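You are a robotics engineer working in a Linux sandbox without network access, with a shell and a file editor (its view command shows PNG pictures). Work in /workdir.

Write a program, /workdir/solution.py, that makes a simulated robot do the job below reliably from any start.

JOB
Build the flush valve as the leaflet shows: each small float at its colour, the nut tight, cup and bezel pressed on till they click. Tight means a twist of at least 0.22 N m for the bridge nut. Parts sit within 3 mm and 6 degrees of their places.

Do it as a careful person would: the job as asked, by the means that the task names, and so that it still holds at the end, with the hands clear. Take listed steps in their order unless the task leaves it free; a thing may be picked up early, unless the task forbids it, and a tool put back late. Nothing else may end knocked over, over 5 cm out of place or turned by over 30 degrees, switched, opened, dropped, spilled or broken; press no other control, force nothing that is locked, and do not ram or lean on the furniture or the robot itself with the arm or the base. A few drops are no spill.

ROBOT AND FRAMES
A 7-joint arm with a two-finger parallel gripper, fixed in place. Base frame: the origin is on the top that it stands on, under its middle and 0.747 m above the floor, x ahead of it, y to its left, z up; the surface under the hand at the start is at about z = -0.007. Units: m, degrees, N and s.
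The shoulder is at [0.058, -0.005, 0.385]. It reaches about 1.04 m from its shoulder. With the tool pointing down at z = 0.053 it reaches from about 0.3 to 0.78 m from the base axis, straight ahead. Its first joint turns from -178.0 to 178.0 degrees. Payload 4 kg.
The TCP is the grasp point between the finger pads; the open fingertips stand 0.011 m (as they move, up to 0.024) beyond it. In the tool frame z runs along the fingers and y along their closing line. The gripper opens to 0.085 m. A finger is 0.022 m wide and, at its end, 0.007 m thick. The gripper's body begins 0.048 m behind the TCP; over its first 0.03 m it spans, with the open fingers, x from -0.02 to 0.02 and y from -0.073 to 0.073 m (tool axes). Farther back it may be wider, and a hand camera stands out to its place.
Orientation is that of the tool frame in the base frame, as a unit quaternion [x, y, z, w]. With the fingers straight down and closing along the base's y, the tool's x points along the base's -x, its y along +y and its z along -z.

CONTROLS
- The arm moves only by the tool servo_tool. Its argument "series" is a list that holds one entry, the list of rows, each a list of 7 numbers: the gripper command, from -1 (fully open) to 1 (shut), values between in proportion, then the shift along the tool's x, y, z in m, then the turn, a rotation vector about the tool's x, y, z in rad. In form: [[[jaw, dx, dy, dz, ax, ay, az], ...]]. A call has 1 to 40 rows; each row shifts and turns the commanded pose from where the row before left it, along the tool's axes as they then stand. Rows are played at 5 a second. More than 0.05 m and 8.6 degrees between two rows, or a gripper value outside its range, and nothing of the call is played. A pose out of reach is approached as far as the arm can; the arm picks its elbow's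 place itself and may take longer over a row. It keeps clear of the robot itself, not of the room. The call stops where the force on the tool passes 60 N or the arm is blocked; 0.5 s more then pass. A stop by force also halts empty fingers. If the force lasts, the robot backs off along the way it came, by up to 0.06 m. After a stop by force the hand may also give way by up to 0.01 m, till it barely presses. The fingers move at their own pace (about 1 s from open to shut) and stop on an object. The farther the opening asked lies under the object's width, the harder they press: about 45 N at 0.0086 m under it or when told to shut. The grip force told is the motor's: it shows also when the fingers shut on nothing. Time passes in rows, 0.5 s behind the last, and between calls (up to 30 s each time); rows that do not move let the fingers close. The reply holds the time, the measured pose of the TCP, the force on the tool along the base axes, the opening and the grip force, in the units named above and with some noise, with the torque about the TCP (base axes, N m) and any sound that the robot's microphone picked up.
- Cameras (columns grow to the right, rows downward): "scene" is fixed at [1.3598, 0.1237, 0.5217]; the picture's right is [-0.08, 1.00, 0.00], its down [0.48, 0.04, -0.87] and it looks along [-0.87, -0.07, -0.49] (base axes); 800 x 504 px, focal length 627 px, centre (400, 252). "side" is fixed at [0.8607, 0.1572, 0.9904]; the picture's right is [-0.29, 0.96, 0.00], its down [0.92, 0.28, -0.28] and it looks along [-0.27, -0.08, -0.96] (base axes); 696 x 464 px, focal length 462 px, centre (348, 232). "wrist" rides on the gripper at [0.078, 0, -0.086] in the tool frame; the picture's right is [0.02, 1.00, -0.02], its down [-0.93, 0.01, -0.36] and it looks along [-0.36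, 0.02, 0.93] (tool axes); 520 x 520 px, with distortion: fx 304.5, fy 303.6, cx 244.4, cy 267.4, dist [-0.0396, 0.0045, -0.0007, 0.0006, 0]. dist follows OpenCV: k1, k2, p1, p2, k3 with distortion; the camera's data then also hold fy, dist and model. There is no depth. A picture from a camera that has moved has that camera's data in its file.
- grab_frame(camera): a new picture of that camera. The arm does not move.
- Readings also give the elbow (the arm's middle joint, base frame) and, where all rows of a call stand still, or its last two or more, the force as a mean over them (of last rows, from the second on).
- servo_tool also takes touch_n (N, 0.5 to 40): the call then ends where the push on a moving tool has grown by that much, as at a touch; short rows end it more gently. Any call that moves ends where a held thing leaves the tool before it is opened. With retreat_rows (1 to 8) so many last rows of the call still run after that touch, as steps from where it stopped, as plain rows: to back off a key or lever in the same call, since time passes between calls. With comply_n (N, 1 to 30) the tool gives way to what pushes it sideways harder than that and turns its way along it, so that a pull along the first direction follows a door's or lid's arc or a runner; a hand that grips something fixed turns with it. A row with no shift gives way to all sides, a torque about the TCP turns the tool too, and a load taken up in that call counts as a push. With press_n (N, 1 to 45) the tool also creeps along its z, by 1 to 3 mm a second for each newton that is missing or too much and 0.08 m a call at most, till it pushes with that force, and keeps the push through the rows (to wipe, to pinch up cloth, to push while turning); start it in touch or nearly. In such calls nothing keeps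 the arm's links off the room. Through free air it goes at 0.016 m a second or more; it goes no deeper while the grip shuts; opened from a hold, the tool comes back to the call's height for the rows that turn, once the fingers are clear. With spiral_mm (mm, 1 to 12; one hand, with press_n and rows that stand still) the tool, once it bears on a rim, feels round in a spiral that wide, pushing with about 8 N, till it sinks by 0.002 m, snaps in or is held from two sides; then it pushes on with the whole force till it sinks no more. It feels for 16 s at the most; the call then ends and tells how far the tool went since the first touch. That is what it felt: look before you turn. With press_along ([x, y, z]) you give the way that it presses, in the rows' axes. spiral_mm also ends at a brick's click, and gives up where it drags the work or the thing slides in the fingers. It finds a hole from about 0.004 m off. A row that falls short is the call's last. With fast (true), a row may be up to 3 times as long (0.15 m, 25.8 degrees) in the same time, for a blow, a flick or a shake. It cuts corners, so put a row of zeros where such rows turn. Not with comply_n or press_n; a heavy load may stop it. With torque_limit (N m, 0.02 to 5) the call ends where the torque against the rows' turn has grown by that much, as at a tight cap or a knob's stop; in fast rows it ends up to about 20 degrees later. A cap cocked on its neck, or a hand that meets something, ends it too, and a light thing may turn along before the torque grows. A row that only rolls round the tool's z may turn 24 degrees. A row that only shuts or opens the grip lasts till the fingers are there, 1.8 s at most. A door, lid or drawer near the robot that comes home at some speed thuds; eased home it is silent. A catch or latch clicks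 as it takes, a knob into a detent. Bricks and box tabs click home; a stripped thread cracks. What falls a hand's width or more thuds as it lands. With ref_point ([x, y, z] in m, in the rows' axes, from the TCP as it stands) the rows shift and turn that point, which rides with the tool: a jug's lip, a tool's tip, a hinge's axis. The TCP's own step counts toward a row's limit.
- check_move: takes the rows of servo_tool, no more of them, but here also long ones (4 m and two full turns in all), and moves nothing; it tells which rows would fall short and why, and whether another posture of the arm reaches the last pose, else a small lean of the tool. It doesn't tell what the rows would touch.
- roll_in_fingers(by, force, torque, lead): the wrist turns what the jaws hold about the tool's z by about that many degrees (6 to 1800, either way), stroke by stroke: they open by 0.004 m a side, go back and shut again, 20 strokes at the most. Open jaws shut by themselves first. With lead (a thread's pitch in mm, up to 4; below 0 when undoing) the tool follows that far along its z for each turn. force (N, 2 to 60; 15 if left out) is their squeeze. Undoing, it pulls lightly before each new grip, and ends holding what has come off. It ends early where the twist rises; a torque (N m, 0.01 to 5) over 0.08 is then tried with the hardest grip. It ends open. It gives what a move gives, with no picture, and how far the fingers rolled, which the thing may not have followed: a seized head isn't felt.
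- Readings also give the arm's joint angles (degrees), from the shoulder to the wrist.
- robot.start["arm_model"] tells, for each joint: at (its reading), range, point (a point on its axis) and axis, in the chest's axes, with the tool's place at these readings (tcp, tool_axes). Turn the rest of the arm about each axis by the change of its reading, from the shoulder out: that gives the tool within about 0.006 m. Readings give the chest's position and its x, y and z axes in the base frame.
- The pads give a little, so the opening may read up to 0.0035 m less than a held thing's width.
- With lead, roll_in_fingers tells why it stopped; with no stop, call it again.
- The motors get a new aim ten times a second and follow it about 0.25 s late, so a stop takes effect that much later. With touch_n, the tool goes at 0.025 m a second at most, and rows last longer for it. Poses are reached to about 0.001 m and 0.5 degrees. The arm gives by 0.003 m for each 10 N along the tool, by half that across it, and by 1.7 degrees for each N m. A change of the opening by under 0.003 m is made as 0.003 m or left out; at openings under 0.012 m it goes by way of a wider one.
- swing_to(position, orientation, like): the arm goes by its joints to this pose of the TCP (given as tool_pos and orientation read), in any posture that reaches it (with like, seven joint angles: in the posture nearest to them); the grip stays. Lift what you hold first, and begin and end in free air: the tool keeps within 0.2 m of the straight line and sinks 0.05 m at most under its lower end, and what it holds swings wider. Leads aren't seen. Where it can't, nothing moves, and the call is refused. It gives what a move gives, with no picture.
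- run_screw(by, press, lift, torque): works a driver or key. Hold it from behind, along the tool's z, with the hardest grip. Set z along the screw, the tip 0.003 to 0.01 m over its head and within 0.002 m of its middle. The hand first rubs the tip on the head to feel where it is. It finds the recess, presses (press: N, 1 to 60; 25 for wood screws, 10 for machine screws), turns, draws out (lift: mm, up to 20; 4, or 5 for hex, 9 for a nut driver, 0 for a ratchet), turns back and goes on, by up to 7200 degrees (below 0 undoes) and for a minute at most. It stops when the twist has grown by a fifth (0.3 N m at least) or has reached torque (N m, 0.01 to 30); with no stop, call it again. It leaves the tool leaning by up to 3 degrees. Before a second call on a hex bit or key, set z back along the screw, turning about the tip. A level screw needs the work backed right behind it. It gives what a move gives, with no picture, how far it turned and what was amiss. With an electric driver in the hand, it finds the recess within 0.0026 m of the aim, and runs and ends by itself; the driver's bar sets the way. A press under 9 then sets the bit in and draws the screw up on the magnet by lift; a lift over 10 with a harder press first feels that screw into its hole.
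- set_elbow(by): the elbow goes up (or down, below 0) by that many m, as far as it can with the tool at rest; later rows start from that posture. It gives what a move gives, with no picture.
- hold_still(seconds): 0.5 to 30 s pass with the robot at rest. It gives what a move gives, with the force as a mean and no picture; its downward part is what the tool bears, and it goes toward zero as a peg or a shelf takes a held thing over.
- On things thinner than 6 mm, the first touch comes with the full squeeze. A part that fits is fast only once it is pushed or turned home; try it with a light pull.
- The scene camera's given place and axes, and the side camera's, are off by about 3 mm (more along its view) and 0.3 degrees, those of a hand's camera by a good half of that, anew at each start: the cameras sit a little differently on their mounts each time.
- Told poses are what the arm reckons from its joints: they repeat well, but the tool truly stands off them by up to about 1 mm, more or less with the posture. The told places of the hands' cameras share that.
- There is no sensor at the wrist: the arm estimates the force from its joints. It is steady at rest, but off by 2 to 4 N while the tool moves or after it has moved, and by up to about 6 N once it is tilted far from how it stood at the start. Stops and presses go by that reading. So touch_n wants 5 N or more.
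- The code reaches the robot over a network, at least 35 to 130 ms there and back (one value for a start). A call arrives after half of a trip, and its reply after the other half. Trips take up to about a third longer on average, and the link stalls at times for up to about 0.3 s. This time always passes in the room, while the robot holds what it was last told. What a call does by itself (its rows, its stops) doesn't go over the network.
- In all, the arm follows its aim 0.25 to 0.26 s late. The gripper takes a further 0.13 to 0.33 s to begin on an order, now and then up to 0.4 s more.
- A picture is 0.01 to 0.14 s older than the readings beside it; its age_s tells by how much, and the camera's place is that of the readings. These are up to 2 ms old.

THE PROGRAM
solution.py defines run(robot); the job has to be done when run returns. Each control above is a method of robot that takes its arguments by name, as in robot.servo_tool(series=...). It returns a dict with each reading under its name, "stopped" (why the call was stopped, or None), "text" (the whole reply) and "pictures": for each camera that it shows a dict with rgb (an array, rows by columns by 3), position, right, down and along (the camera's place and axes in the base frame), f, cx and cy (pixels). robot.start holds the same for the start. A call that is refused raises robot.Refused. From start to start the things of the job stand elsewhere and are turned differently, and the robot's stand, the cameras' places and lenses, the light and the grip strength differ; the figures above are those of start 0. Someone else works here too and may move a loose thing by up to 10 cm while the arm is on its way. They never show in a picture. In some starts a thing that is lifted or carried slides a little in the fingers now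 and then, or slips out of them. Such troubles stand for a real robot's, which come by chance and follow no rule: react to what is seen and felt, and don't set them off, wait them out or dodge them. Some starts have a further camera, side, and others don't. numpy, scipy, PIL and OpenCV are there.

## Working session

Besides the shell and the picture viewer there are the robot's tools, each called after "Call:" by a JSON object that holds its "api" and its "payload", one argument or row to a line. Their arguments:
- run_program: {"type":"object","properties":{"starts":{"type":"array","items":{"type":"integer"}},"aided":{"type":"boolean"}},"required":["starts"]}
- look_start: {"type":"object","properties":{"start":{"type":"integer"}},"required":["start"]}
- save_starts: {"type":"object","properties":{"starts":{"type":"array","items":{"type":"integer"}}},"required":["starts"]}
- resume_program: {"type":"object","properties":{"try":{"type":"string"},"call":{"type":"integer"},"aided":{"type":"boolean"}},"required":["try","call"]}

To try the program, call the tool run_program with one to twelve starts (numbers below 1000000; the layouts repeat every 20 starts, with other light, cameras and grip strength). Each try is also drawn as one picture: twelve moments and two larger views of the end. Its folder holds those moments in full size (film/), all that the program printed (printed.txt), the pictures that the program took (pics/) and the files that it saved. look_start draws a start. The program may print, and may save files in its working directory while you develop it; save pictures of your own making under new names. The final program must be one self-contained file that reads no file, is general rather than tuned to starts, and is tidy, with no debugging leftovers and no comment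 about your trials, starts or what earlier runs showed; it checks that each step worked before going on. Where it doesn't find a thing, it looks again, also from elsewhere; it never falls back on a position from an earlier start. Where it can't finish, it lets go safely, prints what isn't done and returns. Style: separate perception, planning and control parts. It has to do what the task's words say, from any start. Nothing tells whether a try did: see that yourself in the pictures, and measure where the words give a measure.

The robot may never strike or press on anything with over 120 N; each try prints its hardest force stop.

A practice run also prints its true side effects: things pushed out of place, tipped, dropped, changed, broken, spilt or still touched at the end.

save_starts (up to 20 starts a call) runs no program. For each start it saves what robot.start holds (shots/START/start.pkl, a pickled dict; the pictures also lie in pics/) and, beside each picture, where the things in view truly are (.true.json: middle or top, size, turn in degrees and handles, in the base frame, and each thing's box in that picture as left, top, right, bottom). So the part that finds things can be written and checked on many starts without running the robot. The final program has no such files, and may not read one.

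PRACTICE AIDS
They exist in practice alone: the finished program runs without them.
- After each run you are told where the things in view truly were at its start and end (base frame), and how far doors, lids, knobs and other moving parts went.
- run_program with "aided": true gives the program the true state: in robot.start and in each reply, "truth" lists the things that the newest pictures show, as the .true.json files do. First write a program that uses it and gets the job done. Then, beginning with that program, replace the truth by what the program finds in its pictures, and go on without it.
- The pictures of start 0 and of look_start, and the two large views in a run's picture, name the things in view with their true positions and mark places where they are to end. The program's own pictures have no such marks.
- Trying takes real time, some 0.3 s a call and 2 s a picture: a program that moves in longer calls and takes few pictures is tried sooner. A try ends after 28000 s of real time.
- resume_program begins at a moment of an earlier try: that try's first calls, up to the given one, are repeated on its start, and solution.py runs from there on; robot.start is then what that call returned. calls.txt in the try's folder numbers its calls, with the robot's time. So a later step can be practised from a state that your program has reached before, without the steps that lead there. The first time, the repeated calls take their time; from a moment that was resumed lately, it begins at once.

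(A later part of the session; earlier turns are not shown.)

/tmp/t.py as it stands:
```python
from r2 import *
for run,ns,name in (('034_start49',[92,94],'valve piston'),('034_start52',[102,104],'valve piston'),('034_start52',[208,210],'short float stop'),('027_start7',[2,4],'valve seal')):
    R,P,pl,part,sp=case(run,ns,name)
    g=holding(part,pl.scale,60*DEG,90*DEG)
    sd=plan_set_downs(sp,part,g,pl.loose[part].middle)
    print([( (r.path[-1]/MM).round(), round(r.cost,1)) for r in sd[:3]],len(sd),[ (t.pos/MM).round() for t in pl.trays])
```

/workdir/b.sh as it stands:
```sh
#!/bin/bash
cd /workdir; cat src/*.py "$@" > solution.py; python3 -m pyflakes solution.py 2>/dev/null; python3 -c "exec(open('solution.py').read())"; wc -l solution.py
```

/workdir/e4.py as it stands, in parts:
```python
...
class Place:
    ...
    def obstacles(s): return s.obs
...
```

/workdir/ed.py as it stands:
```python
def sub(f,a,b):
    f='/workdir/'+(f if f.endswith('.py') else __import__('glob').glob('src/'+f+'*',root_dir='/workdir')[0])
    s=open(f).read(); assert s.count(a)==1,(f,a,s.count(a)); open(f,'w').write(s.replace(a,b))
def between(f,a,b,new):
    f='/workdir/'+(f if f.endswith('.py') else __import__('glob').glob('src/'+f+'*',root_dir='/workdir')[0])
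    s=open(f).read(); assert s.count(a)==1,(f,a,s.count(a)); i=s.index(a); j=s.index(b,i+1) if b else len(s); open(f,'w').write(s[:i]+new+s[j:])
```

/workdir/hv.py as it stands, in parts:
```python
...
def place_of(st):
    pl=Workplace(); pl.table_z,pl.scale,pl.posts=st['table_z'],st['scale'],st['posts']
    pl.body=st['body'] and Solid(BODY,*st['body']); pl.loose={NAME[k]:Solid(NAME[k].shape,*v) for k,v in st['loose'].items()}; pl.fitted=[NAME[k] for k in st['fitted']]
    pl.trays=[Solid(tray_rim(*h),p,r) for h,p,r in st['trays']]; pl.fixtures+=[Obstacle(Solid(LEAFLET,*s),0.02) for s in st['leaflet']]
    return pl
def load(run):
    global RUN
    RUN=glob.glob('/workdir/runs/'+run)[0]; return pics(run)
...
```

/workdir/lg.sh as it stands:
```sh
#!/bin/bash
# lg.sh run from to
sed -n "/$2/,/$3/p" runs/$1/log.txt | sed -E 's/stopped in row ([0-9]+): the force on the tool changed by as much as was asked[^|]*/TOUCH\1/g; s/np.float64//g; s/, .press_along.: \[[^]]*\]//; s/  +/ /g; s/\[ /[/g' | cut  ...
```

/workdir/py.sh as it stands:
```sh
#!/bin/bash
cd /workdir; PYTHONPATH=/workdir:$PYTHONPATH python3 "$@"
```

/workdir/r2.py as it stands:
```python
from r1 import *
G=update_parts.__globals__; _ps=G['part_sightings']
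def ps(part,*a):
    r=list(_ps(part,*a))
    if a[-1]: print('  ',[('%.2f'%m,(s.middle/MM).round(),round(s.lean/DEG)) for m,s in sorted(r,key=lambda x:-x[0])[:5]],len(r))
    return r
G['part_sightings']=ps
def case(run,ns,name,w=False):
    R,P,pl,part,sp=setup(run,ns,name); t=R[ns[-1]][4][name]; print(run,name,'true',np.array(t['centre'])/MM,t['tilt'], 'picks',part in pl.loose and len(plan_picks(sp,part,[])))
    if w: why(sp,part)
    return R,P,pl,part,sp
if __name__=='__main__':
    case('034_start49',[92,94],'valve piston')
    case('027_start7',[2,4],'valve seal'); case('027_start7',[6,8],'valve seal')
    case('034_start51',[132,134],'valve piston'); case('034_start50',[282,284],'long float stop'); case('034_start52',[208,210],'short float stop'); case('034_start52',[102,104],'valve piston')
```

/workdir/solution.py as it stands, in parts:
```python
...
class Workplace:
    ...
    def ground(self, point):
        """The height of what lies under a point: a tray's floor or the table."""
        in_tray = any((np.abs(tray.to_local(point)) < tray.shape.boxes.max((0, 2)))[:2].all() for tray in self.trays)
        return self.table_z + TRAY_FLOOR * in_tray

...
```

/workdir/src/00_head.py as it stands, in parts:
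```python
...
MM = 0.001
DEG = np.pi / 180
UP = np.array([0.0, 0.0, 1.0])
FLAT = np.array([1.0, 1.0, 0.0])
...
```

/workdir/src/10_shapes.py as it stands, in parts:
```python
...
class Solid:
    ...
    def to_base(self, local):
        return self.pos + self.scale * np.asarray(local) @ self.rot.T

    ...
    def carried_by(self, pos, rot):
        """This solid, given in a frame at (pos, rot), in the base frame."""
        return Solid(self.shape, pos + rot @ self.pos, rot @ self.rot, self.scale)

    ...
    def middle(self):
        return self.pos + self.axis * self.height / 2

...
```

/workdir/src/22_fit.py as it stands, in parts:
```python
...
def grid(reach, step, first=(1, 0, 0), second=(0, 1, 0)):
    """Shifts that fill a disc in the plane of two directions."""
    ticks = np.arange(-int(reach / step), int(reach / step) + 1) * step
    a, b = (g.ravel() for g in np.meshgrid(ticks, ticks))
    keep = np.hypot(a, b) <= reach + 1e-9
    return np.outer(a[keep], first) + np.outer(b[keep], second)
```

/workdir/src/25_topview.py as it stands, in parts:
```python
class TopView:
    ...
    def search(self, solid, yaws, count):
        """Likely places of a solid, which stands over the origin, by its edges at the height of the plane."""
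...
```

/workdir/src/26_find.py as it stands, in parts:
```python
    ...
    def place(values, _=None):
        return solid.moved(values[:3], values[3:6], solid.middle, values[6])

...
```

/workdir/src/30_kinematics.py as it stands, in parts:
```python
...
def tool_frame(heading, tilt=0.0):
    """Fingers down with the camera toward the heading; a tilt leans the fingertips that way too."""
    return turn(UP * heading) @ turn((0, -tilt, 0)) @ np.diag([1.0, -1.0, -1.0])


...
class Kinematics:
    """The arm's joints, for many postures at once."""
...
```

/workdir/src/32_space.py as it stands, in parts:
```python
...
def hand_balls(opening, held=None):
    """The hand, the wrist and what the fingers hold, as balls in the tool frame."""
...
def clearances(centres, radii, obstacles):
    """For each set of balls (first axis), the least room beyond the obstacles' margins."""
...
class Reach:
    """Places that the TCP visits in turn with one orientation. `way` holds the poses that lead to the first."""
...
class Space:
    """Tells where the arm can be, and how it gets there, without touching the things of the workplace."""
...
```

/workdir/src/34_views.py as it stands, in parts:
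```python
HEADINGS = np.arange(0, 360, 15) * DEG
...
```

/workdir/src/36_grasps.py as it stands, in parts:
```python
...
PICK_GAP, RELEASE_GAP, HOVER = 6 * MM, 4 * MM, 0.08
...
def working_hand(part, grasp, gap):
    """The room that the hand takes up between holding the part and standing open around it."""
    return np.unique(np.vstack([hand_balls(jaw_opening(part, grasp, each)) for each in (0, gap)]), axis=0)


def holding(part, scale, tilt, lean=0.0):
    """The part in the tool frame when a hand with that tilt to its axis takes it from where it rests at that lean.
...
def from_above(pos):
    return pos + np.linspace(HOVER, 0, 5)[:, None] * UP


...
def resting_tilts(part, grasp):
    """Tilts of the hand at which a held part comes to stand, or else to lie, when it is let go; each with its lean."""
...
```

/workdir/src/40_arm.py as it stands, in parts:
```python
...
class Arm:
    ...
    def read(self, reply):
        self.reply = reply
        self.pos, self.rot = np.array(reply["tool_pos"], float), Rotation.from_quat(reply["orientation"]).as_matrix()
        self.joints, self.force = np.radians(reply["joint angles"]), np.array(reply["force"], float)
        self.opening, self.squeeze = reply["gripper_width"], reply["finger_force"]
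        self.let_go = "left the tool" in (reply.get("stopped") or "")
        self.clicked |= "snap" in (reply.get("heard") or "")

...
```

Call:
{"api": "run_program", "payload": {
  "starts": [53,54,55,56],
  "aided": true
}}

```text
start 53: the program ran to its end; ended at 633 s after 220 calls; force stops 0; side effects: none; picture: runs/035_start53/film.png
truly, at the start (base frame, m): flush valve body middle [0.539, -0.044, 0.08], turned 84.0 degrees; valve seal middle [0.763, -0.247, 0.005], turned 131.0 degrees; valve piston middle [0.672, -0.161, 0.011], turned 135.0 degrees; main float middle [0.71, -0.298, 0.019], turned 78.0 degrees; long float stop middle [0.617, -0.261, 0.022], turned 17.0 degrees; half flush float middle [0.602, -0.38, 0.012], turned 125.0 degrees; short float stop middle [0.61, -0.219, 0.008], turned 76.0 degrees; full flush float middle [0.54, -0.275, 0.012], turned 136.0 degrees; valve bridge middle [0.306, 0.065, 0.003], turned -60.0 degrees; ring button middle [0.442, 0.077, 0.011], turned 51.0 degrees; centre button middle [0.474, 0.176, 0.015], turned 133.0 degrees; bridge nut middle [0.39, 0.093, 0.005], turned 153.0 degrees; button cup middle [0.333, 0.139, 0.013], turned -28.0 degrees; button bezel middle [0.397, 0.211, 0.006], turned -21.0 degrees; button tray middle [0.375, 0.136, 0.0], turned 125.0 degrees
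truly, at the end (base frame, m): flush valve body middle [0.539, -0.044, 0.08], turned 84.0 degrees; valve seal middle [0.637, -0.329, 0.005], turned 154.0 degrees; valve piston middle [0.688, -0.206, 0.011], turned 150.0 degrees; main float middle [0.71, -0.298, 0.019], turned 78.0 degrees; long float stop middle [0.617, -0.261, 0.022], turned 17.0 degrees; half flush float middle [0.602, -0.38, 0.012], turned 125.0 degrees; short float stop middle [0.61, -0.219, 0.008], turned 76.0 degrees; full flush float middle [0.54, -0.275, 0.012], turned 136.0 degrees; valve bridge middle [0.306, 0.065, 0.003], turned -60.0 degrees; ring button middle [0.442, 0.077, 0.011], turned 51.0 degrees; centre button middle [0.474, 0.176, 0.015], turned 133.0 degrees; bridge nut middle [0.394, 0.063, 0.005], turned 155.0 degrees; button cup middle [0.378, 0.133, 0.013], turned -180.0 degrees; button bezel middle [0.399, 0.205, 0.006], turned -30.0 degrees; flush valve leaflet middle [0.274, -0.254, 0.126], turned 119.0 degrees; float tray middle [0.661, -0.265, 0.0], turned 131.0 degrees
truly, parts that move: welcome box front wall turns from 90 (shut) to 0 (open) degrees: -0 at the start, -0 to -0 on the way, -0 at the end; welcome box left front ear turns from 90 (shut) to 0 (open) degrees: -0 at the start, -0 to -0 on the way, -0 at the end
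FLIPPED valve seal tilt 0 32
LETGO valve seal 47
valve seal: it slipped out of the fingers #49; trying again
RECOVERED valve seal tilt 0 71
FLIPPED button bezel tilt 180 83
button bezel: it has to be taken another way #105; trying again
RECOVERED button bezel tilt 0 127
FLIPPED button cup tilt 0 139
RECOVERED button cup tilt 0 161
FLIPPED valve piston tilt 180 174
valve piston: it has to be taken another way #197; trying again
RECOVERED valve piston tilt 0 219

start 54: the program ran to its end; ended at 2768 s after 720 calls; force stops 0; side effects: flush seal on the floor; picture: runs/035_start54/film.png
truly, at the start (base frame, m): flush valve body middle [0.539, -0.023, 0.079], turned 149.0 degrees; valve seal middle [0.785, -0.249, 0.008], turned 135.0 degrees; valve piston middle [0.325, 0.162, 0.014], turned 133.0 degrees; main float middle [0.709, -0.306, 0.021], turned -10.0 degrees; long float stop middle [0.435, 0.151, 0.024], turned -86.0 degrees; half flush float middle [0.675, -0.374, 0.015], turned 46.0 degrees; short float stop middle [0.627, -0.218, 0.011], turned -140.0 degrees; full flush float middle [0.574, -0.29, 0.015], turned 32.0 degrees; valve bridge middle [0.274, 0.111, 0.006], turned -50.0 degrees; ring button middle [0.435, 0.101, 0.014], turned 86.0 degrees; centre button middle [0.673, -0.263, 0.018], turned 96.0 degrees; bridge nut middle [0.379, 0.075, 0.009], turned -3.0 degrees; button cup middle [0.711, -0.191, 0.016], turned 116.0 degrees; button bezel middle [0.375, 0.235, 0.009], turned -120.0 degrees; flush valve leaflet middle [0.305, -0.259, 0.131], turned 126.0 degrees; float tray middle [0.69, -0.271, 0.004], turned 135.0 degrees
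truly, at the end (base frame, m): flush valve body middle [0.539, -0.023, 0.079], turned 149.0 degrees; valve seal middle [0.963, 1.467, -0.736], turned 12.0 degrees; valve piston middle [0.713, -0.206, 0.043], turned 137.0 degrees; main float middle [0.71, -0.306, 0.021], turned -10.0 degrees; long float stop middle [0.435, 0.151, 0.024], turned -86.0 degrees; half flush float middle [0.675, -0.374, 0.015], turned 46.0 degrees; short float stop middle [0.627, -0.218, 0.011], turned -140.0 degrees; full flush float middle [0.574, -0.29, 0.015], turned 32.0 degrees; valve bridge middle [0.274, 0.111, 0.006], turned -50.0 degrees; ring button middle [0.436, 0.101, 0.014], turned 86.0 degrees; centre button middle [0.673, -0.263, 0.018], turned 96.0 degrees; bridge nut middle [0.379, 0.075, 0.009], turned -3.0 degrees; button cup middle [0.714, -0.205, 0.016], turned -130.0 degrees; button bezel middle [0.394, 0.215, 0.009], turned -149.0 degrees; flush valve leaflet middle [0.305, -0.259, 0.131], turned 126.0 degrees; float tray middle [0.69, -0.271, 0.004], turned 135.0 degrees
HEARD thud 26
HEARD thud, thud 27
FLIPPED valve seal tilt 180 32
valve seal: it is not on its post #89; trying again
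valve seal: it is not on its post #145; trying again
valve seal: it is not on its post #201; trying again
valve seal: it is not on its post #257; trying again
valve seal: it is not on its post #313; trying again
valve seal: it is not on its post #369; trying again
valve seal: it is not on its post #425; trying again
valve seal: it is not on its post #481; trying again
valve seal: it is not on its post #537; trying again
GAVE UP valve seal it is not on its post #593
FLIPPED button bezel tilt 180 605
button bezel: it has to be taken another way #626; trying again
RECOVERED button bezel tilt 0 648
FLIPPED button cup tilt 0 660
RECOVERED button cup tilt 0 682
FLIPPED valve piston tilt 104 693
RECOVERED valve piston tilt 0 719

start 55: the program crashed; ended at 395 s after 132 calls; force stops 0; side effects: flush bezel is still touched; picture: runs/035_start55/film.png
truly, at the start (base frame, m): flush valve body middle [0.475, 0.409, 0.083], turned 3.0 degrees; valve seal middle [0.537, 0.07, 0.006], turned 86.0 degrees; valve piston middle [0.473, 0.704, 0.013], turned 173.0 degrees; main float middle [0.466, 0.091, 0.02], turned 35.0 degrees; long float stop middle [0.509, 0.568, 0.023], turned 15.0 degrees; half flush float middle [0.385, 0.083, 0.014], turned 93.0 degrees; short float stop middle [0.459, 0.187, 0.009], turned 169.0 degrees; full flush float middle [0.39, 0.188, 0.014], turned -44.0 degrees; valve bridge middle [0.392, 0.706, 0.004], turned 60.0 degrees; ring button middle [0.472, 0.599, 0.013], turned -79.0 degrees; centre button middle [0.434, 0.169, 0.017], turned -27.0 degrees; bridge nut middle [0.406, 0.603, 0.006], turned 38.0 degrees; button cup middle [0.555, 0.181, 0.015], turned 104.0 degrees; button bezel middle [0.563, 0.672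, 0.007], turned 144.0 degrees; float tray middle [0.457, 0.129, 0.001], turned 86.0 degrees; yellow t-shirt middle [0.294, -0.106, 0.027], its own corners (two of the hem, then the upper outer ends) [[0.292, -0.027, -0.003], [0.298, -0.099, -0.003], [0.194, -0.153, -0.004], [0.372, -0.054, -0.004]], the middle of its top edge [0.269, -0.189, 0.0], 20% lying open
truly, at the end (base frame, m): flush valve body middle [0.475, 0.409, 0.083], turned 3.0 degrees; valve seal middle [0.541, 0.066, 0.006], turned -46.0 degrees; valve piston middle [0.473, 0.704, 0.013], turned 173.0 degrees; main float middle [0.466, 0.091, 0.02], turned 36.0 degrees; long float stop middle [0.509, 0.568, 0.023], turned 15.0 degrees; half flush float middle [0.385, 0.083, 0.014], turned 93.0 degrees; short float stop middle [0.459, 0.187, 0.009], turned 169.0 degrees; full flush float middle [0.39, 0.188, 0.014], turned -44.0 degrees; valve bridge middle [0.392, 0.706, 0.004], turned 60.0 degrees; ring button middle [0.472, 0.599, 0.013], turned -79.0 degrees; centre button middle [0.434, 0.169, 0.017], turned -27.0 degrees; bridge nut middle [0.406, 0.603, 0.006], turned 38.0 degrees; button cup middle [0.555, 0.181, 0.015], turned 104.0 degrees; button bezel middle [0.568, 0.105, 0.093], turned -167.0 degrees; float tray middle [0.457, 0.129, 0.001], turned 86.0 degrees; yellow t-shirt middle [0.294, -0.106, 0.027], its own corners (two of the hem, then the upper outer ends) [[0.292, -0.027, -0.003], [0.298, -0.099, -0.003], [0.194, -0.153, -0.004], [0.372, -0.054, -0.004]], the middle of its top edge [0.269, -0.189, 0.0], 20% lying open
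tton bezel: there is no room for the hand #132; trying again
button bezel: there is no room for the hand #132; trying again
button bezel: there is no room for the hand #132; trying again
button bezel: there is no room for the hand #132; trying again
button bezel: there is no room for the hand #132; trying again
button bezel: there is no room for the hand #132; trying again
button bezel: there is no room for the hand #132; trying again
GAVE UP button bezel there is no room for the hand #132
Traceback (most recent call last):
  File "solution.py", line 2164, in run
    fitter.fit(part)
    ~~~~~~~~~~^^^^^^
  File "solution.py", line 2135, in fit
    def fit(self, part): _tag[0] = part.name; D('=====', part.name, 'cpu %.0f' % time.process_time()); _fit(self, part)
                                                                                                       ~~~~^^^^^^^^^^^^
  File "solution.py", line 1838, in fit
    solid = self.scout.inspect(part, []) if part in self.place.fitted else self.bring(part)
                                                                           ~~~~~~~~~~^^^^^^
  File "solution.py", line 1856, in bring
    self.put(part)
    ~~~~~~~~^^^^^^
  File "solution.py", line 2146, in put
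    self.set_down(); raise Done()
    ~~~~~~~~~~~~~^^
  File "solution.py", line 2054, in set_down
    reach = pilot.travel(plan_set_downs(self.space, part, grasp, self.taken_from))
  File "solution.py", line 2114, in g
    r = f(*a, **k); after(r, *a, **({'pre': pre} if pre else {})); return r
  File "solution.py", line 1640, in travel
    raise NoWay("there is no room for the hand")
<run_path>.NoWay: there is no room for the hand #132

During handling of the above exception, another exception occurred:

Traceback (most recent call last):
  File "solution.py", line 2170, in run
    if pilot.hold: fitter.set_down()
                   ~~~~~~~~~~~~~~~^^
  File "solution.py", line 2054, in set_down
    reach = pilot.travel(plan_set_downs(self.space, part, grasp, self.taken_from))
  File "solution.py", line 2114, in g
    r = f(*a, **k); after(r, *a, **({'pre': pre} if pre else {})); return r
  File "solution.py", line 1640, in travel
    raise NoWay("there is no room for the hand")
<run_path>.NoWay: there is no room for the hand #132

start 56: the program ran to its end; ended at 1594 s after 414 calls; force stops 0; side effects: none; picture: runs/035_start56/film.png
truly, at the start (base frame, m): flush valve body middle [0.519, 0.375, 0.081], turned -129.0 degrees; valve seal middle [0.506, 0.059, 0.004], turned 84.0 degrees; valve piston middle [0.494, 0.141, 0.011], turned 118.0 degrees; main float middle [0.415, 0.667, 0.018], turned -93.0 degrees; long float stop middle [0.417, 0.169, 0.021], turned 135.0 degrees; half flush float middle [0.32, 0.073, 0.012], turned -87.0 degrees; short float stop middle [0.468, 0.185, 0.008], turned -120.0 degrees; full flush float middle [0.33, 0.188, 0.012], turned 108.0 degrees; valve bridge middle [0.363, 0.596, 0.002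], turned -83.0 degrees; ring button middle [0.49, 0.553, 0.011], turned 131.0 degrees; centre button middle [0.561, 0.616, 0.015], turned -128.0 degrees; bridge nut middle [0.444, 0.586, 0.005], turned -84.0 degrees; button cup middle [0.418, 0.077, 0.013], turned -121.0 degrees; button bezel middle [0.494, 0.684, 0.005], turned -4.0 degrees; float tray middle [0.429, 0.115, -0.001], turned 84.0 degrees; yellow t-shirt middle [0.287, -0.107, 0.025], its own corners (two of the hem, then the upper outer ends) [[0.283, -0.028, -0.005], [0.291, -0.1, -0.005], [0.187, -0.154, -0.005], [0.364, -0.053, -0.005]], the middle of its top edge [0.263, -0.19, -0.002], 20% lying open
truly, at the end (base frame, m): flush valve body middle [0.519, 0.375, 0.081], turned -129.0 degrees; valve seal middle [0.505, 0.059, 0.004], turned 84.0 degrees; valve piston middle [0.402, 0.08, 0.041], turned 1.0 degrees; main float middle [0.415, 0.667, 0.018], turned -93.0 degrees; long float stop middle [0.417, 0.169, 0.021], turned 135.0 degrees; half flush float middle [0.32, 0.073, 0.012], turned -87.0 degrees; short float stop middle [0.468, 0.185, 0.008], turned -120.0 degrees; full flush float middle [0.33, 0.188, 0.012], turned 108.0 degrees; valve bridge middle [0.363, 0.596, 0.002], turned -83.0 degrees; ring button middle [0.49, 0.553, 0.011], turned 131.0 degrees; centre button middle [0.561, 0.616, 0.015], turned -128.0 degrees; bridge nut middle [0.444, 0.586, 0.005], turned -84.0 degrees; button cup middle [0.402, 0.078, 0.013], turned -10.0 degrees; button bezel middle [0.501, -0.089, 0.001], turned 69.0 degrees; float tray middle [0.429, 0.115, -0.001], turned 85.0 degrees
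FLIPPED valve seal tilt 0 34
RECOVERED valve seal tilt 0 56
SWING 63
FLIPPED button bezel tilt 170 69
button bezel: it has to be taken another way #91; trying again
RECOVERED button bezel tilt 0 113
FLIPPED button cup tilt 77 145
button cup: it is no longer where it was #155; trying again
button cup: it is no longer where it was #165; trying again
SWING 186
button cup: the arm has no way there #186; trying again
SWING 187
button cup: the arm has no way there #187; trying again
SWING 188
RECOVERED button cup tilt 0 195
FLIPPED valve piston tilt 131 207
valve piston: it is no longer where it was #215; trying again
valve piston: there is no room for the hand #253; trying again
valve piston: it is no longer where it was #272; trying again
valve piston: it is no longer where it was #288; trying again
SWING 319
valve piston: it is no longer where it was #324; trying again
valve piston: the fingers did not close on it #340; trying again
valve piston: it is no longer where it was #343; trying again
valve piston: the fingers did not close on it #359; trying again
valve piston: it is no longer where it was #364; trying again
GAVE UP valve piston the fingers did not close on it #380
```

```bash
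cd /workdir && ./lg.sh 035_start54 "survey scale" "#33 " 200; echo; ./lg.sh 035_start53 "survey scale" "#50 " 200
```

```text
survey scale 0.963 z -2.0 {'tube': 0, 'orange': np.float32(50.0), 'green': np.float32(-50.0)}
 #21 servo p [779.9 -242.9 105.6] e [-0.9 0.2 -1. ] F [2.5 -0.3 -2.4] Mz -0.06 w 85.2/0 
travel n=4 cost 37.0 tilt -45 gap 6 q [-14. 70. -19. 66. 86. 49. 67.]
 #22 servo p [780. -243. 105.9] e [-0.8 0.1 -0.7] F [2.6 0.8 -2.1] Mz -0.11 w 66.4/0 
 #23 servo touch_n=9 p [779.4 -243.2 26. ] e [-1.4 -0.1 -0.6] F [3.5 0.8 -3.5] Mz -0.09 w 66.4/0 
 #24 servo p [779.2 -243.2 26.1] e [0. 0. 0.] F [1.9 0.4 -3.4] Mz 0.04 w 52.0/12 
 #25 servo p [779.2 -243.1 105.9] e [0. 0.1 -0.7] F [3.4 0.9 -1.8] Mz -0.19 w 51.6/11 
 #26 servo p [581.2 94.6 197.8] e [0. 0. 0.] F [1.2 0.1 -2.3] Mz -0.21 w 49.2/0 stopped in row 28: the held thing left the tool; the commanded pose is now the measured on thud
 #27 servo p [416.7 198. 112.5] e [-0.3 0.3 0.4] F [1.8 -2.1 -1.8] Mz 0.34 w 49.2/0 thud, thud
travel n=9 cost 22.2 tilt 60 gap 0 q [82. 63. 17. 122. -103. -45. -0.]
 #28 servo p [417. 198. 52.] e [-0. 0.3 -0.1] F [4.2 -1. -2.6] Mz 0.04 w 49.2/0 
 #29 servo touch_n=7 p [417.4 198.3 28.5] e [0.4 0.6 -0.6] F [2.8 -2.5 -1.5] Mz 0.33 w 49.2/0 
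 #30 servo p [417.4 198.3 28.5] e [0.4 0.6 -0.6] F [2.7 -2.2 -1.5] Mz 0.3 w 66.4/0 
 #31 servo p [417.2 198. 112.2] e [0.2 0.3 0.1] F [3.2 -2.3 -1.7] Mz -0.03 w 66.4/0 
 #32 picture valve seal t=116
===== valve seal cpu 31
 #33 servo p [350.2 253.8 177.8] e [0.7 0.7 -0.2] F [1.7 -0.3 -1.3] Mz 0.01 w 66.4/0 

survey scale 1.025 z -4.9 {'tube': 0, 'orange': np.float32(50.0), 'green': np.float32(-50.0)}
 #21 servo p [761.1 -237.6 101.5] e [0.9 -0.8 0.9] F [0. 1.8 0. ] Mz -0.16 w 85.3/0 
travel n=18 cost 32.3 tilt 60 gap 6 q [24. 88. 58. 59. 2. 40. -95.]
 #22 servo p [761.1 -237.4 101.4] e [0.9 -0.6 0.8] F [-0.1 1.9 0. ] Mz -0.14 w 69.1/0 
 #23 servo touch_n=9 p [760.8 -237.5 20.9] e [0.6 -0.7 0.3] F [2.1 3.8 0. ] Mz -0.55 w 69.1/0 
 #24 servo p [761.3 -237.1 21.8] e [1.1 -0.3 1.2] F [2.8 4. 1.6] Mz -0.52 w 53.3/0 
 #25 servo p [760.3 -236.8 101.3] e [0.1 0. 0.7] F [1.9 3. -1. ] Mz -0.55 w 53.3/0 
 #26 servo p [698.4 -199.4 225. ] e [0.5 0.7 -0.1] F [0.9 2.8 -1.1] Mz -0.04 w 53.3/0 
 #27 servo p [724.5 -201.3 114.2] e [0.6 0.3 -0. ] F [-0.3 1.9 -0.2] Mz -0.32 w 53.3/0 
travel n=29 cost 19.5 tilt -50 gap 0 q [-6. 64. -11. 84. 94. 50. 45.]
 #28 servo p [724.3 -201.7 53.7] e [0.4 -0.1 -0.5] F [0.9 2.7 1.3] Mz -0.48 w 53.3/0 
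 #29 servo touch_n=7 p [724.2 -201.1 31.1] e [0.3 0.5 -0.1] F [0.9 1.8 1.8] Mz -0.4 w 53.3/0 
 #30 servo p [724.2 -201.1 31. ] e [0.3 0.5 -0.2] F [0.9 1.9 1.7] Mz -0.41 w 69.1/0 
 #31 servo p [723.6 -201.1 114.3] e [-0.3 0.5 0.1] F [0.7 1.1 1. ] Mz -0.21 w 69.1/0 
 #32 picture valve seal t=113
===== valve seal cpu 33
 #33 servo p [683.1 -182.9 191.6] e [0.2 0.8 0.1] F [0.2 -0.3 1.9] Mz 0.03 w 69.1/0 
travel n=59 cost 0.9 tilt 10 gap 0 q [-35. 57. -34. 64. 25. 58. 35.]
 #34 servo p [683.1 -182.9 191.6] e [0.2 0.8 0.1] F [0.2 -0.2 1.9] Mz 0.03 w 85.3/0 
 #35 picture search valve seal t=121
 #36 servo p [680.8 -193.1 191.6] e [0. 0. 0.] F [-0.3 1.6 1.4] Mz 0.01 w 85.3/0 
travel n=61 cost 0.5 tilt 10 gap 0 q [-16. 52. -4. 66. 12. 56. -53.]
 #37 picture search valve seal t=125
parts seen 7 known 13 missing [] []
 #38 servo p [759.8 -249.7 109.9] e [-0.2 -1. -0. ] F [0.3 -1. 2.9] Mz -0.04 w 85.3/0 
travel n=103 cost 4.5 tilt 30 gap 6 q [-47. 76. -48. 54. 27. 45. 50.]
 #39 servo p [759.8 -249.6 109.8] e [-0.2 -0.9 -0.1] F [0.3 -0.9 3. ] Mz -0.04 w 49.3/0 
 #40 picture pick valve seal t=136
parts seen 1 known 13 missing [] []
 #41 servo p [759.4 -249.7 41.9] e [-0.6 -1. -0.4] F [-1.8 1.5 3.3] Mz -0.19 w 49.3/0 
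 #42 picture pick valve seal t=138
parts seen 1 known 13 missing [] []
 #43 servo p [760.2 -250. 42.4] e [0.2 -0.7 0.1] F [-0.7 1.1 3. ] Mz -0.1 w 49.3/0 
 #44 servo touch_n=9 p [760.1 -249.6 29.5] e [0.1 -0.3 0.4] F [-0.3 1.9 5.4] Mz -0.27 w 49.3/0 
 #45 servo p [760.1 -249.7 30.6] e [0.1 -0.4 1.5] F [-1. 2.1 6.2] Mz -0.26 w 34.9/3 
 #46 picture close_on valve seal t=143
 #47 servo p [760. -249.1 107.8] e [0. 0. 0.] F [0.8 -0.8 2.6] Mz -0.01 w 33.5/0 stopped in row 7: the held thing left the tool; the commanded pose is now the measured one 
 #48 picture pick valve seal t=145
hold False sup 0.07/0.64 TRUE d[5.3 -7.3 -77.4] tilt 0
 #49 hold_ seconds=2 p [760.3 -249.2 108. ] e [0.3 -0.1 0.2] F [0.7 -0.5 2.4] Mz -0.03 w 33.5/0 
FAILED it slipped out of the fingers
 #50 servo p [746.6 -167.4 182.5] e [-0.4 0.5 0.4] F [0.7 1.2 1.7] Mz -0.16 w 33.5/0 
```

```bash
cd /workdir && for r in runs/02[6-9]* runs/03*; do [ -f $r/log.txt ] || continue; python3 - $r <<'EOF'
import sys,re
L=open(sys.argv[1]+'/log.txt').read().split('\n')
sc=[l for l in L if l.startswith('survey')]
for i,l in enumerate(L):
    if 'close_on valve seal' in l:
        tr=[x for x in L[:i] if x.startswith('travel')][-1]
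        w=lambda x:(re.search(r'w [\d.]+/\d+',x) or [''])[0]
        e=lambda x:(re.search(r'e \[[^]]*\]',x) or [''])[0]
        print(sys.argv[1][5:],sc and sc[0][13:19],re.search(r'tilt -?\d+',tr)[0],w(L[i-1]),re.sub(' +',' ',e(L[i-1])),'->',w(L[i+1]),'LEFT' if 'left the' in L[i+1] else '', 'FAILED' if any('FAILED' in x for x in L[i:i+7]) else '')
EOF
done
```

```text
026_start17 0.970  tilt 30 w 31.8/1 e [0. 0. 0.] -> w 31.8/1  
026_start18 0.926  tilt 30 w 31.5/5 e [0.4 0.4 0.5] -> w 31.5/4  
026_start7 0.949  tilt 30 w 32.4/4 e [0. 0. 0.] -> w 32.0/3  
027_start7 [] tilt 8 w 31.7/3 e [0. 0. 0.] -> w 31.7/3  
028_start36 1.047  tilt 30 w 36.7/2 e [0. 0. 0.] -> w 35.6/3  
028_start38 0.928  tilt 30 w 31.7/4 e [0.3 0.1 1.3] -> w 31.3/3  
028_start39 0.930  tilt 30 w 31.3/5 e [ 0.7 -0. 0.8] -> w 31.3/3  
028_start40 0.968  tilt 30 w 33.1/4 e [0.6 0.5 0.2] -> w 32.4/1  
029_start38 0.928  tilt 30 w 31.7/4 e [ 0.4 -0.2 1. ] -> w 31.7/4  
029_start39 0.931  tilt 30 w 31.3/4 e [0.7 0.2 1.1] -> w 31.3/4  
029_start41 0.927  tilt 30 w 30.8/3 e [0.2 0.2 1.3] -> w 30.8/2  
029_start42 1.038  tilt 30 w 35.6/4 e [-0.5 -0.8 0.5] -> w 34.3/1  
029_start43 1.018  tilt 30 w 34.6/4 e [0. 0. 0.] -> w 34.6/4  
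029_start44 0.980  tilt 30 w 34.3/7 e [-0.6 -0.5 0.6] -> w 33.2/3  
034_start49 1.004  tilt 38 w 34.7/6 e [0.1 0. 1.2] -> w 34.5/4  
034_start49 1.004  tilt 38 w 34.5/5 e [-0.2 0.3 1.5] -> w 33.6/1  
034_start50 1.034  tilt 38 w 35.7/4 e [-0. -0.4 1. ] -> w 35.7/4  
034_start50 1.034  tilt 38 w 35.7/6 e [0. 0. 0.] -> w 34.8/3  
034_start51 0.965  tilt 38 w 31.6/12 e [0. 0. 0.] -> w 31.2/0 LEFT 
034_start51 0.965  tilt 38 w 33.2/4 e [0.8 0.5 0.4] -> w 32.8/7  
034_start52 0.938  tilt 38 w 31.6/3 e [0. 0. 0.] -> w 46.4/0  FAILED
034_start52 0.938  tilt 38 w 31.6/5 e [-0.4 0.5 1.3] -> w 30.7/2  
034_start52 0.938  tilt 38 w 31.6/8 e [ 0.2 -0.2 1.1] -> w 30.7/3  
035_start53 1.025  tilt 30 w 34.9/3 e [ 0.1 -0.4 1.5] -> w 33.5/0 LEFT FAILED
035_start53 1.025  tilt 30 w 35.3/5 e [-0. -0.2 1.5] -> w 35.3/4  
035_start55 1.043  tilt -45 w 56.3/6 e [-0. 0. 0.6] -> w 56.3/4  FAILED
035_start55 1.043  tilt 29 w 35.6/4 e [-1.1 0.3 0.3] -> w 35.6/4  
035_start56 1.046  tilt 30 w 36.0/7 e [ 0.1 -0.4 0.9] -> w 35.6/4  
```

```bash
cd /workdir && cat runs/035_start55/printed.txt | head -12; grep -vE "servo" runs/035_start55/log.txt | sed -E 's/  +/ /g' | sed -n '/survey/,$p' | cut -c1-170 | head -90
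```

```text
FLIPPED valve seal tilt 180 39
valve seal: it has to be taken another way #60; trying again
RECOVERED valve seal tilt 0 82
FLIPPED button bezel tilt 164 94
button bezel: it has to be taken another way #116; trying again
button bezel: there is no room for the hand #132; trying again
button bezel: there is no room for the hand #132; trying again
button bezel: there is no room for the hand #132; trying again
button bezel: there is no room for the hand #132; trying again
button bezel: there is no room for the hand #132; trying again
button bezel: there is no room for the hand #132; trying again
button bezel: there is no room for the hand #132; trying again
survey scale 1.043 z -5.6 {'tube': 0, 'orange': np.float32(50.0), 'green': np.float32(-50.0)}
travel n=81 cost 27.2 tilt -50 gap 6 q [ -0. 77. 24. 52. -46. 104. -19.]
travel n=35 cost 17.0 tilt 70 gap 0 q [-29. 92. -45. 46. -5. 97. 128.]
 #39 picture valve seal t=135
===== valve seal cpu 39
travel n=98 cost 0.7 tilt 10 gap 0 q [-15. 43. -28. 91. 11. 51. 92.]
 #42 picture search valve seal t=140
travel n=100 cost 0.8 tilt 10 gap 0 q [ 42. 43. 40. 96. -22. 50. -72.]
 #44 picture search valve seal t=147
parts seen 6 known 13 missing [] []
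travel n=68 cost 28.6 tilt -45 gap 6 q [ 0. 76. 9. 45. -27. 101. -20.]
 #47 picture pick valve seal t=159
parts seen 6 known 13 missing [] [('half flush float', 'TRUE d[ 3.9 -1.5 1.4] tilt 0')]
bodyinview 0.26 sup 0.77 shown 196
 #49 picture pick valve seal t=162
parts seen 3 known 13 missing [] []
bodyinview 0.22 sup 0.57 shown 85
 #53 picture close_on valve seal t=166
 #55 picture pick valve seal t=168
hold True sup 0.57/0.76 SLID [-0.66 0. 2.66] -0.2 TRUE d[-0.6 0.4 0.9] tilt 180
FAILED there is no room for the hand
travel n=26 cost 19.1 tilt 65 gap 0 q [-62. 95. -67. 86. 20. 58. 102.]
felt True part at [ 21.8 -345.2 28.8]
FAILED it has to be taken another way
travel n=99 cost 0.6 tilt 10 gap 0 q [-33. 50. -55. 96. 36. 56. 73.]
 #63 picture search valve seal t=190
travel n=101 cost 0.8 tilt 10 gap 0 q [ 24. 34. 13. 103. 4. 43. -91.]
 #65 picture search valve seal t=197
parts seen 7 known 13 missing [] []
travel n=219 cost 4.6 tilt 29 gap 6 q [-52. 76. -70. 101. 52. 51. 59.]
 #68 picture pick valve seal t=211
parts seen 7 known 13 missing [] []
 #70 picture pick valve seal t=213
parts seen 2 known 13 missing [] []
 #74 picture close_on valve seal t=218
 #76 picture pick valve seal t=220
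hold True sup 0.58/0.48 TRUE d[ 0. -0.1 -0.9] tilt 11
travel n=20 cost 3.1 tilt 38 gap 0 q [ 42. 49. 20. 125. -55. -21. -5.]
felt False part at [ 48.1 -330.8 6. ]
 #82 picture valve seal t=233
travel n=22 cost 30.5 tilt -45 gap 6 q [ 75. 78. 31. 47. 13. 33. 110.]
travel n=7 cost 19.9 tilt 65 gap 0 q [-14. 82. -4. 50. -39. 99. 144.]
 #94 picture button bezel t=274
===== button bezel cpu 60
travel n=100 cost 0.9 tilt 10 gap 0 q [ 13. 41. 15. 90. -25. 55. 119.]
 #97 picture search button bezel t=279
travel n=103 cost 0.8 tilt 10 gap 0 q [ 55. 57. 69. 92. -48. 66. -54.]
 #99 picture search button bezel t=286
parts seen 8 known 13 missing [] []
travel n=64 cost 32.8 tilt -28 gap 6 q [ 30. 57. 52. 114. -94. 63. -42.]
 #102 picture pick button bezel t=317
parts seen 3 known 13 missing [] []
bodyinview 0.21 sup 0.62 shown 89
 #104 picture pick button bezel t=319
parts seen 1 known 13 missing [] []
 #108 picture close_on button bezel t=326
 #110 picture pick button bezel t=328
hold True sup 0.58/0.67 TRUE d[ 0. 0.9 -0.9] tilt 163
FAILED there is no room for the hand
travel n=11 cost 21.6 tilt 65 gap 0 q [-26. 90. -47. 46. -3. 93. 124.]
felt True part at [ 67.4 -277.9 30.1]
FAILED it has to be taken another way
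travel n=101 cost 0.6 tilt 10 gap 0 q [-10. 44. -28. 89. 12. 52. 87.]
 #119 picture search button bezel t=354
travel n=106 cost 0.8 tilt 10 gap 0 q [ 43. 45. 37. 89. -20. 54. -78.]
 #121 picture search button bezel t=360
parts seen 8 known 13 missing [] []
travel n=128 cost 3.2 tilt 31 gap 6 q [-26. 53. -34. 115. 54. -1. 15.]
 #124 picture pick button bezel t=384
parts seen 3 known 13 missing [] []
 #126 picture pick button bezel t=387
parts seen 3 known 13 missing [] []
 #130 picture close_on button bezel t=392
 #132 picture pick button bezel t=394
hold True sup 0.87/0.89 TRUE d[-0.1 0.1 -1.4] tilt 5
FAILED there is no room for the hand
FAILED there is no room for the hand
FAILED there is no room for the hand
FAILED there is no room for the hand
FAILED there is no room for the hand
FAILED there is no room for the hand
FAILED there is no room for the hand
FAILED there is no room for the hand
FAILED there is no room for the hand
FAILED there is no room for the hand
```

```bash
cd /workdir && cat > /tmp/e.py <<'EOF'
from ed import *
between('36','def plan_set_downs(', None, '''def free_spots(place, part, near):
    """Spots on the trays or near a point that have room for a part; the near, roomy and easily reached ones first."""
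    spots = np.vstack([near + grid(0.06, 0.03)] + [tray.to_base(grid(0.12, 0.03)) for tray in place.trays])
    spots[:, 2] = [place.ground(spot) for spot in spots]
    away = np.linalg.norm((spots - near) * FLAT, axis=1)
    room = 0.02 + clearances(spots[:, None] + 5 * MM * UP, part.shape.radius * place.scale + 0.02, place.obstacles(part))
    costs = away / 0.12 + np.abs(np.linalg.norm(spots * FLAT, axis=1) - Space.EASY_RADIUS) / 0.06 - room / 0.01
    return [spots[k] for k in np.argsort(costs) if room[k] > 0 and (spots[k, 2] > place.table_z or away[k] < 0.09)]


def plan_set_downs(space, part, grasp, near):
    """Ways to set a held part down on a free spot, as nearly upright as the hand can."""
    spots, balls = free_spots(space.place, part, near), np.r_[working_hand(part, grasp, PICK_GAP), hand_balls(0, grasp)]
    for chosen in (spots[:8], spots[8:32]):
        reaches = []
        for (rank, spot), (tilt, lean), heading in product(enumerate(chosen), resting_tilts(part, grasp), HEADINGS[::2]):
            rot = tool_frame(heading, tilt)
            solid = grasp.carried_by(np.zeros(3), rot)
            pos = spot - solid.middle + UP * (solid.highest - solid.middle[2] + MM)
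            reaches.append(Reach(from_above(pos), rot, rank / 4 + lean / (5 * DEG)))
        reaches = space.rank(reaches, balls, space.place.obstacles(part))
        if reaches:
            break
    return reaches
''')
EOF
./py.sh /tmp/e.py
cat >> /tmp/t.py <<'EOF'
R=load('035_start55'); pl=place_of(R[132][6]); part=NAME['button bezel']; sp=Space(Kinematics(pickle.load(open(hv.RUN+'/start.pkl','rb'))),pl)
t=time.time(); sd=plan_set_downs(sp,part,holding(part,pl.scale,30*DEG),np.array([.568,.105,0])); print([( (r.path[-1]/MM).round(), round(r.cost,1)) for r in sd[:3]],len(sd),time.time()-t)
EOF
./b.sh; ./py.sh /tmp/t.py | grep -v "^   "; grep -vE "servo" runs/035_start56/log.txt | sed -E 's/  +/ /g' | sed -n '/#145 /,/#196 /p' | cut -c1-170 | head -60
```

```text
2087 solution.py
update 17.7s
034_start49 valve piston true [264. 306.  16.] 15 picks 612
[(array([330., 296.,  26.]), np.float64(0.4)), (array([330., 296.,  26.]), np.float64(0.4)), (array([328., 289.,  26.]), np.float64(0.9))] 350 [array([348., 260.,  -8.]), array([ 730., -150.,   -8.])]
update 12.7s
034_start52 valve piston true [729. -53.  19.] 14 picks 266
[(array([770., -70.,  31.]), np.float64(0.3)), (array([770., -70.,  31.]), np.float64(0.3)), (array([770., -69.,  32.]), np.float64(1.3))] 119 [array([382., 208.,  -3.]), array([ 762., -148.,   -3.])]
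update 2.8s
034_start52 short float stop true [814. -61.   9.] 90 picks 20
[(array([767., -64.,  23.]), np.float64(0.4)), (array([767., -64.,  23.]), np.float64(0.4)), (array([773., -72.,  23.]), np.float64(0.8))] 100 [array([382., 208.,  -3.]), array([ 762., -148.,   -3.])]
update 8.4s
027_start7 valve seal true [405. 225.   6.] 23 picks 4
[(array([521.,  31.,  27.]), np.float64(2.2)), (array([535.,  30.,  24.]), np.float64(2.2)), (array([535.,  30.,  24.]), np.float64(2.2))] 71 [array([438.,  52.,  -5.]), array([468., 582.,  -5.])]
[(array([527., 651.,  25.]), np.float64(2.7)), (array([537., 613.,  25.]), np.float64(5.6)), (array([550., 640.,  25.]), np.float64(5.9))] 7 0.08459973335266113
 #145 picture button cup t=443
===== button cup cpu 131
travel n=89 cost 0.6 tilt 10 gap 0 q [-41. 47. -69. 122. 51. 45. 32.]
 #148 picture search button cup t=447
travel n=87 cost 1.0 tilt 10 gap 0 q [ 14. 25. -13. 125. 29. 33. -110.]
 #150 picture search button cup t=453
parts seen 8 known 13 missing [] []
travel n=78 cost 0.8 tilt -25 gap 6 q [-31. 47. -34. 124. -1. 16. -83.]
 #153 picture pick button cup t=481
parts seen 9 known 13 missing [] []
 #155 picture pick button cup t=483
parts seen 2 known 12 missing ['button cup'] []
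FAILED it is no longer where it was
travel n=89 cost 1.0 tilt 10 gap 0 q [-38. 47. -70. 122. 52. 46. 28.]
 #158 picture search button cup t=493
travel n=89 cost 1.1 tilt 10 gap 0 q [ 15. 26. -16. 124. 30. 35. -114.]
 #160 picture search button cup t=498
parts seen 8 known 13 missing [] []
travel n=86 cost 1.1 tilt -4 gap 6 q [ 0. 37. -15. 123. 13. 20. -114.]
 #163 picture pick button cup t=527
parts seen 5 known 13 missing [] []
 #165 picture pick button cup t=529
parts seen 3 known 12 missing ['button cup'] []
FAILED it is no longer where it was
travel n=89 cost 0.9 tilt 10 gap 0 q [-39. 49. -72. 122. 53. 48. 27.]
 #168 picture search button cup t=538
travel n=89 cost 1.1 tilt 10 gap 0 q [ 13. 26. -18. 124. 31. 35. -114.]
 #170 picture search button cup t=544
parts seen 7 known 12 missing ['button cup'] []
travel n=92 cost 0.8 tilt 10 gap 0 q [-37. 50. -71. 119. 53. 48. 29.]
 #172 picture search button cup t=572
travel n=92 cost 1.0 tilt 10 gap 0 q [ 12. 28. -19. 120. 32. 37. -114.]
 #174 picture search button cup t=578
parts seen 8 known 13 missing [] []
travel n=83 cost 1.1 tilt -8 gap 6 q [ -7. 38. -20. 124. 13. 19. -112.]
 #177 picture pick button cup t=606
parts seen 5 known 13 missing [] []
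 #179 picture pick button cup t=608
parts seen 4 known 13 missing [] []
 #183 picture close_on button cup t=614
 #185 picture pick button cup t=616
hold True sup 0.56/0.53 TRUE d[ 0.5 0.1 -0.6] tilt 75
 REFUSED swing_to it found no way there; nothing moved
 REFUSED swing_to it found no way there; nothing moved
 REFUSED swing_to it found no way there; nothing moved
 REFUSED swing_to it found no way there; nothing moved
 REFUSED swing_to it found no way there; nothing moved
 REFUSED swing_to it found no way there; nothing moved
 REFUSED swing_to it found no way there; nothing moved
 REFUSED swing_to it found no way there; nothing moved
 REFUSED swing_to it found no way there; nothing moved
 REFUSED swing_to it found no way there; nothing moved
FAILED the arm has no way there
 REFUSED swing_to it found no way there; nothing moved
 REFUSED swing_to it found no way there; nothing moved
 REFUSED swing_to it found no way there; nothing moved
 REFUSED swing_to it found no way there; nothing moved
 REFUSED swing_to it found no way there; nothing moved
 REFUSED swing_to it found no way there; nothing moved
 REFUSED swing_to it found no way there; nothing moved
```

```bash
cd /workdir && ./lg.sh 035_start56 "#184 " "#196 " 170 | uniq -c; grep -l SWING runs/0[23]*/printed.txt; cat src/30_kinematics.py
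```

```text
      1  #184 servo p [408.6 94. 121.7] e [0.3 -1. -0.3] F [0.4 -0.4 -0.3] Mz -0.06 w 48.8/35 
      1  #185 picture pick button cup t=616
      1 hold True sup 0.56/0.53 TRUE d[0.5 0.1 -0.6] tilt 75
      1  #186 servo p [537. 122.5 399. ] e [0. 0. 0.] F [0.3 -0.1 -0.3] Mz -0.02 w 48.8/35 
     10  REFUSED swing_to it found no way there; nothing moved
      1 FAILED the arm has no way there
      1  #187 servo p [536.1 123.5 400.3] e [-0.1 1.2 0.3] F [0.5 0. -0.5] Mz -0.02 w 48.8/34 
     10  REFUSED swing_to it found no way there; nothing moved
      1 FAILED the arm has no way there
      1  #188 servo p [536. 123.5 400.1] e [0. 0. 0.1] F [0.7 0.7 -0.7] Mz 0.0 w 48.8/34 
     10  REFUSED swing_to it found no way there; nothing moved
      1  #189 servo p [414.2 66.8 155.2] e [-0.6 0.3 1.3] F [0.1 0.7 1.6] Mz 0.02 w 48.8/34 
      1  #190 servo p [413.6 66.5 118.9] e [-1.2 0. 0.6] F [-0.4 -0.9 0.5] Mz 0.13 w 48.8/34 
      1 travel n=264 cost 5.5 tilt 60 gap 0 q [-9. 67. 16. 90. 135. -88. -7.]
      1  #191 servo p [413.2 67.3 59.5] e [0. 0. 0.] F [-0.4 -0.2 0.6] Mz 0.12 w 48.8/34 
      1  #192 servo touch_n=7 p [415.2 65.5 35.6] e [0.4 -1. 0.3] F [-0.1 -0.6 2.5] Mz 0.19 w 48.8/34 
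      1 felt True part at [-289.2 -98.5 6.5]
      1  #193 servo p [415.2 65.5 35.5] e [0.4 -1. 0.2] F [-0.3 -0.2 1.9] Mz 0.21 w 62.8/0 
      1  #194 servo p [415.5 65.8 118.7] e [0.7 -0.7 0.4] F [0.1 -0.8 0.8] Mz 0.03 w 62.8/0 
      1  #195 picture button cup t=668
      1  #196 servo p [490. 133.7 98.8] e [0.7 -0.3 -0. ] F [-0.2 -1.7 1.9] Mz 0.28 w 62.8/0 
runs/035_start56/printed.txt


# ======================================================================================================
# Planning
# ======================================================================================================

def tool_frame(heading, tilt=0.0):
    """Fingers down with the camera toward the heading; a tilt leans the fingertips that way too."""
    return turn(UP * heading) @ turn((0, -tilt, 0)) @ np.diag([1.0, -1.0, -1.0])


def heading_of(rot):
    return bearing(np.cross(UP, rot[:, 1]))


class Kinematics:
    """The arm's joints, for many postures at once."""

    def __init__(self, start):
        model = start["arm_model"]
        chest, frame = np.array(start["chest position"]), np.array(start["chest axes"])
        self.limits = np.radians(model["range"])
        self.points, self.axes = chest + np.array(model["point"]) @ frame, unit(np.array(model["axis"]) @ frame)
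        self.tcp = chest + np.array(model["tcp"]) @ frame
        self.tool = turn(turn_vector((np.array(model["tool_axes"]) @ frame).T))
        self.tcp, self.tool, self.points, self.axes = (a[0] for a in self.forward(-np.radians([model["at"]])))
        self.upper_arm, self.forearm = np.diff(self.points[[1, 3, 5], 2])
        self.wrist = self.tool.T @ (self.points[5] - self.tcp)

    def forward(self, joints):
        """TCP, tool axes, and each joint's point and axis."""
        rot, shift = np.tile(np.eye(3), (len(joints), 1, 1)), np.zeros((len(joints), 3))
        points, axes = [], []
        for point, axis, angles in zip(self.points, self.axes, np.transpose(joints)):
            points.append(rot @ point + shift)
            axes.append(rot @ axis)
            rot = rot @ turns_about(axis, angles)
            shift = points[-1] - rot @ point
        return rot @ self.tcp + shift, rot @ self.tool, np.stack(points, 1), np.stack(axes, 1)

    def follow(self, joints, pos, rot, rounds=8):
        """The postures that the smallest joint motions lead to at the given poses, and which of them get there."""
        for _ in range(rounds):
            tcp, tool, points, axes = self.forward(joints)
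            miss = np.c_[pos - tcp, 0.3 * turn_vector(rot @ tool.transpose(0, 2, 1))]
            if np.abs(miss).max() < 0.3 * MM:
                break
            slopes = np.concatenate([np.cross(axes, tcp[:, None] - points), 0.3 * axes], 2)
            pull = np.linalg.solve(slopes.transpose(0, 2, 1) @ slopes + 1e-4 * np.eye(6), miss[..., None])
            step = (slopes @ pull)[..., 0]
            joints = joints + step / np.maximum(1, np.abs(step).max(1, keepdims=True) / 0.4)
        return joints, np.abs(miss).max(1) < MM

    def trace(self, joints, runs):
        """For each run of poses, the postures that the arm goes through, and whether it keeps to them."""
        now, history, kept = np.tile(joints, (len(runs), 1)), [], np.ones(len(runs), bool)
        for k in range(max((len(spots) for spots, _ in runs), default=0)):
            pos, rot = (np.array([run[i][min(k, len(run[i]) - 1)] for run in runs]) for i in (0, 1))
            now, arrived = self.follow(now, pos, rot)
            history.append(now)
            kept &= arrived
        return [(np.array(history)[:, i], kept[i]) for i in range(len(runs))]

    def postures(self, pos, rot):
        """Elbow-up postures for N poses: 2N rows, with the wrist bent one way and then the other."""
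        span = pos + rot @ self.wrist - self.points[1]
        a, b = self.upper_arm, self.forearm
        length = np.clip(np.linalg.norm(span, axis=1), a - b + 0.01, a + b - 0.002)
        joints = np.zeros((len(pos), 7))
        joints[:, 0] = np.arctan2(span[:, 1], span[:, 0])
        joints[:, 1] = (np.arctan2(np.hypot(span[:, 0], span[:, 1]), span[:, 2])
                        - np.arccos((a * a + length ** 2 - b * b) / (2 * a * length)))
        joints[:, 3] = np.pi - np.arccos((a * a + b * b - length ** 2) / (2 * a * b))
        basis = np.stack([np.cross(self.axes[5], self.axes[4]), self.axes[5], self.axes[4]], 1)
        rest = basis.T @ self.tool @ self.forward(joints)[1].transpose(0, 2, 1) @ rot @ self.tool.T @ basis
        roll, bend = np.arctan2(rest[:, 1, 2], rest[:, 0, 2]), np.arccos(np.clip(rest[:, 2, 2], -1, 1))
        spin = np.arctan2(rest[:, 1, 0] - rest[:, 0, 1], rest[:, 0, 0] + rest[:, 1, 1]) - roll
        joints[:, 4:] = np.c_[roll, bend, spin * np.sign(self.axes[4] @ self.axes[6])]
        flipped = joints * (1, 1, 1, 1, 1, -1, 1) + (0, 0, 0, 0, np.pi, 0, np.pi)
        return self.follow(wrap(np.r_[joints, flipped]), np.r_[pos, pos], np.r_[rot, rot], 5)

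    def slack(self, joints):
        """How far each posture is from its nearest joint limit, or from a straight elbow."""
        room = np.minimum(joints - self.limits[:, 0], self.limits[:, 1] - joints)
        room[:, [4, 6]] = room[:, [4, 6]] / 3 - 2 * DEG
        return np.minimum(room.min(1), (joints[:, 3] - 16 * DEG) / 2)

    def best_slack(self, pos, rot):
        joints, arrived = self.postures(pos, rot)
        return np.where(arrived, self.slack(joints), -1).reshape(2, -1).max(0)

    def forearm_points(self, joints):
        points = self.forward(joints)[2]
        share = np.linspace(0, 1, 7)[:, None]
        return points[:, None, 3] + share * (points[:, None, 5] - points[:, None, 3])
```

```bash
cd /workdir && ./b.sh dbg.py
```

```text
2146 solution.py
```

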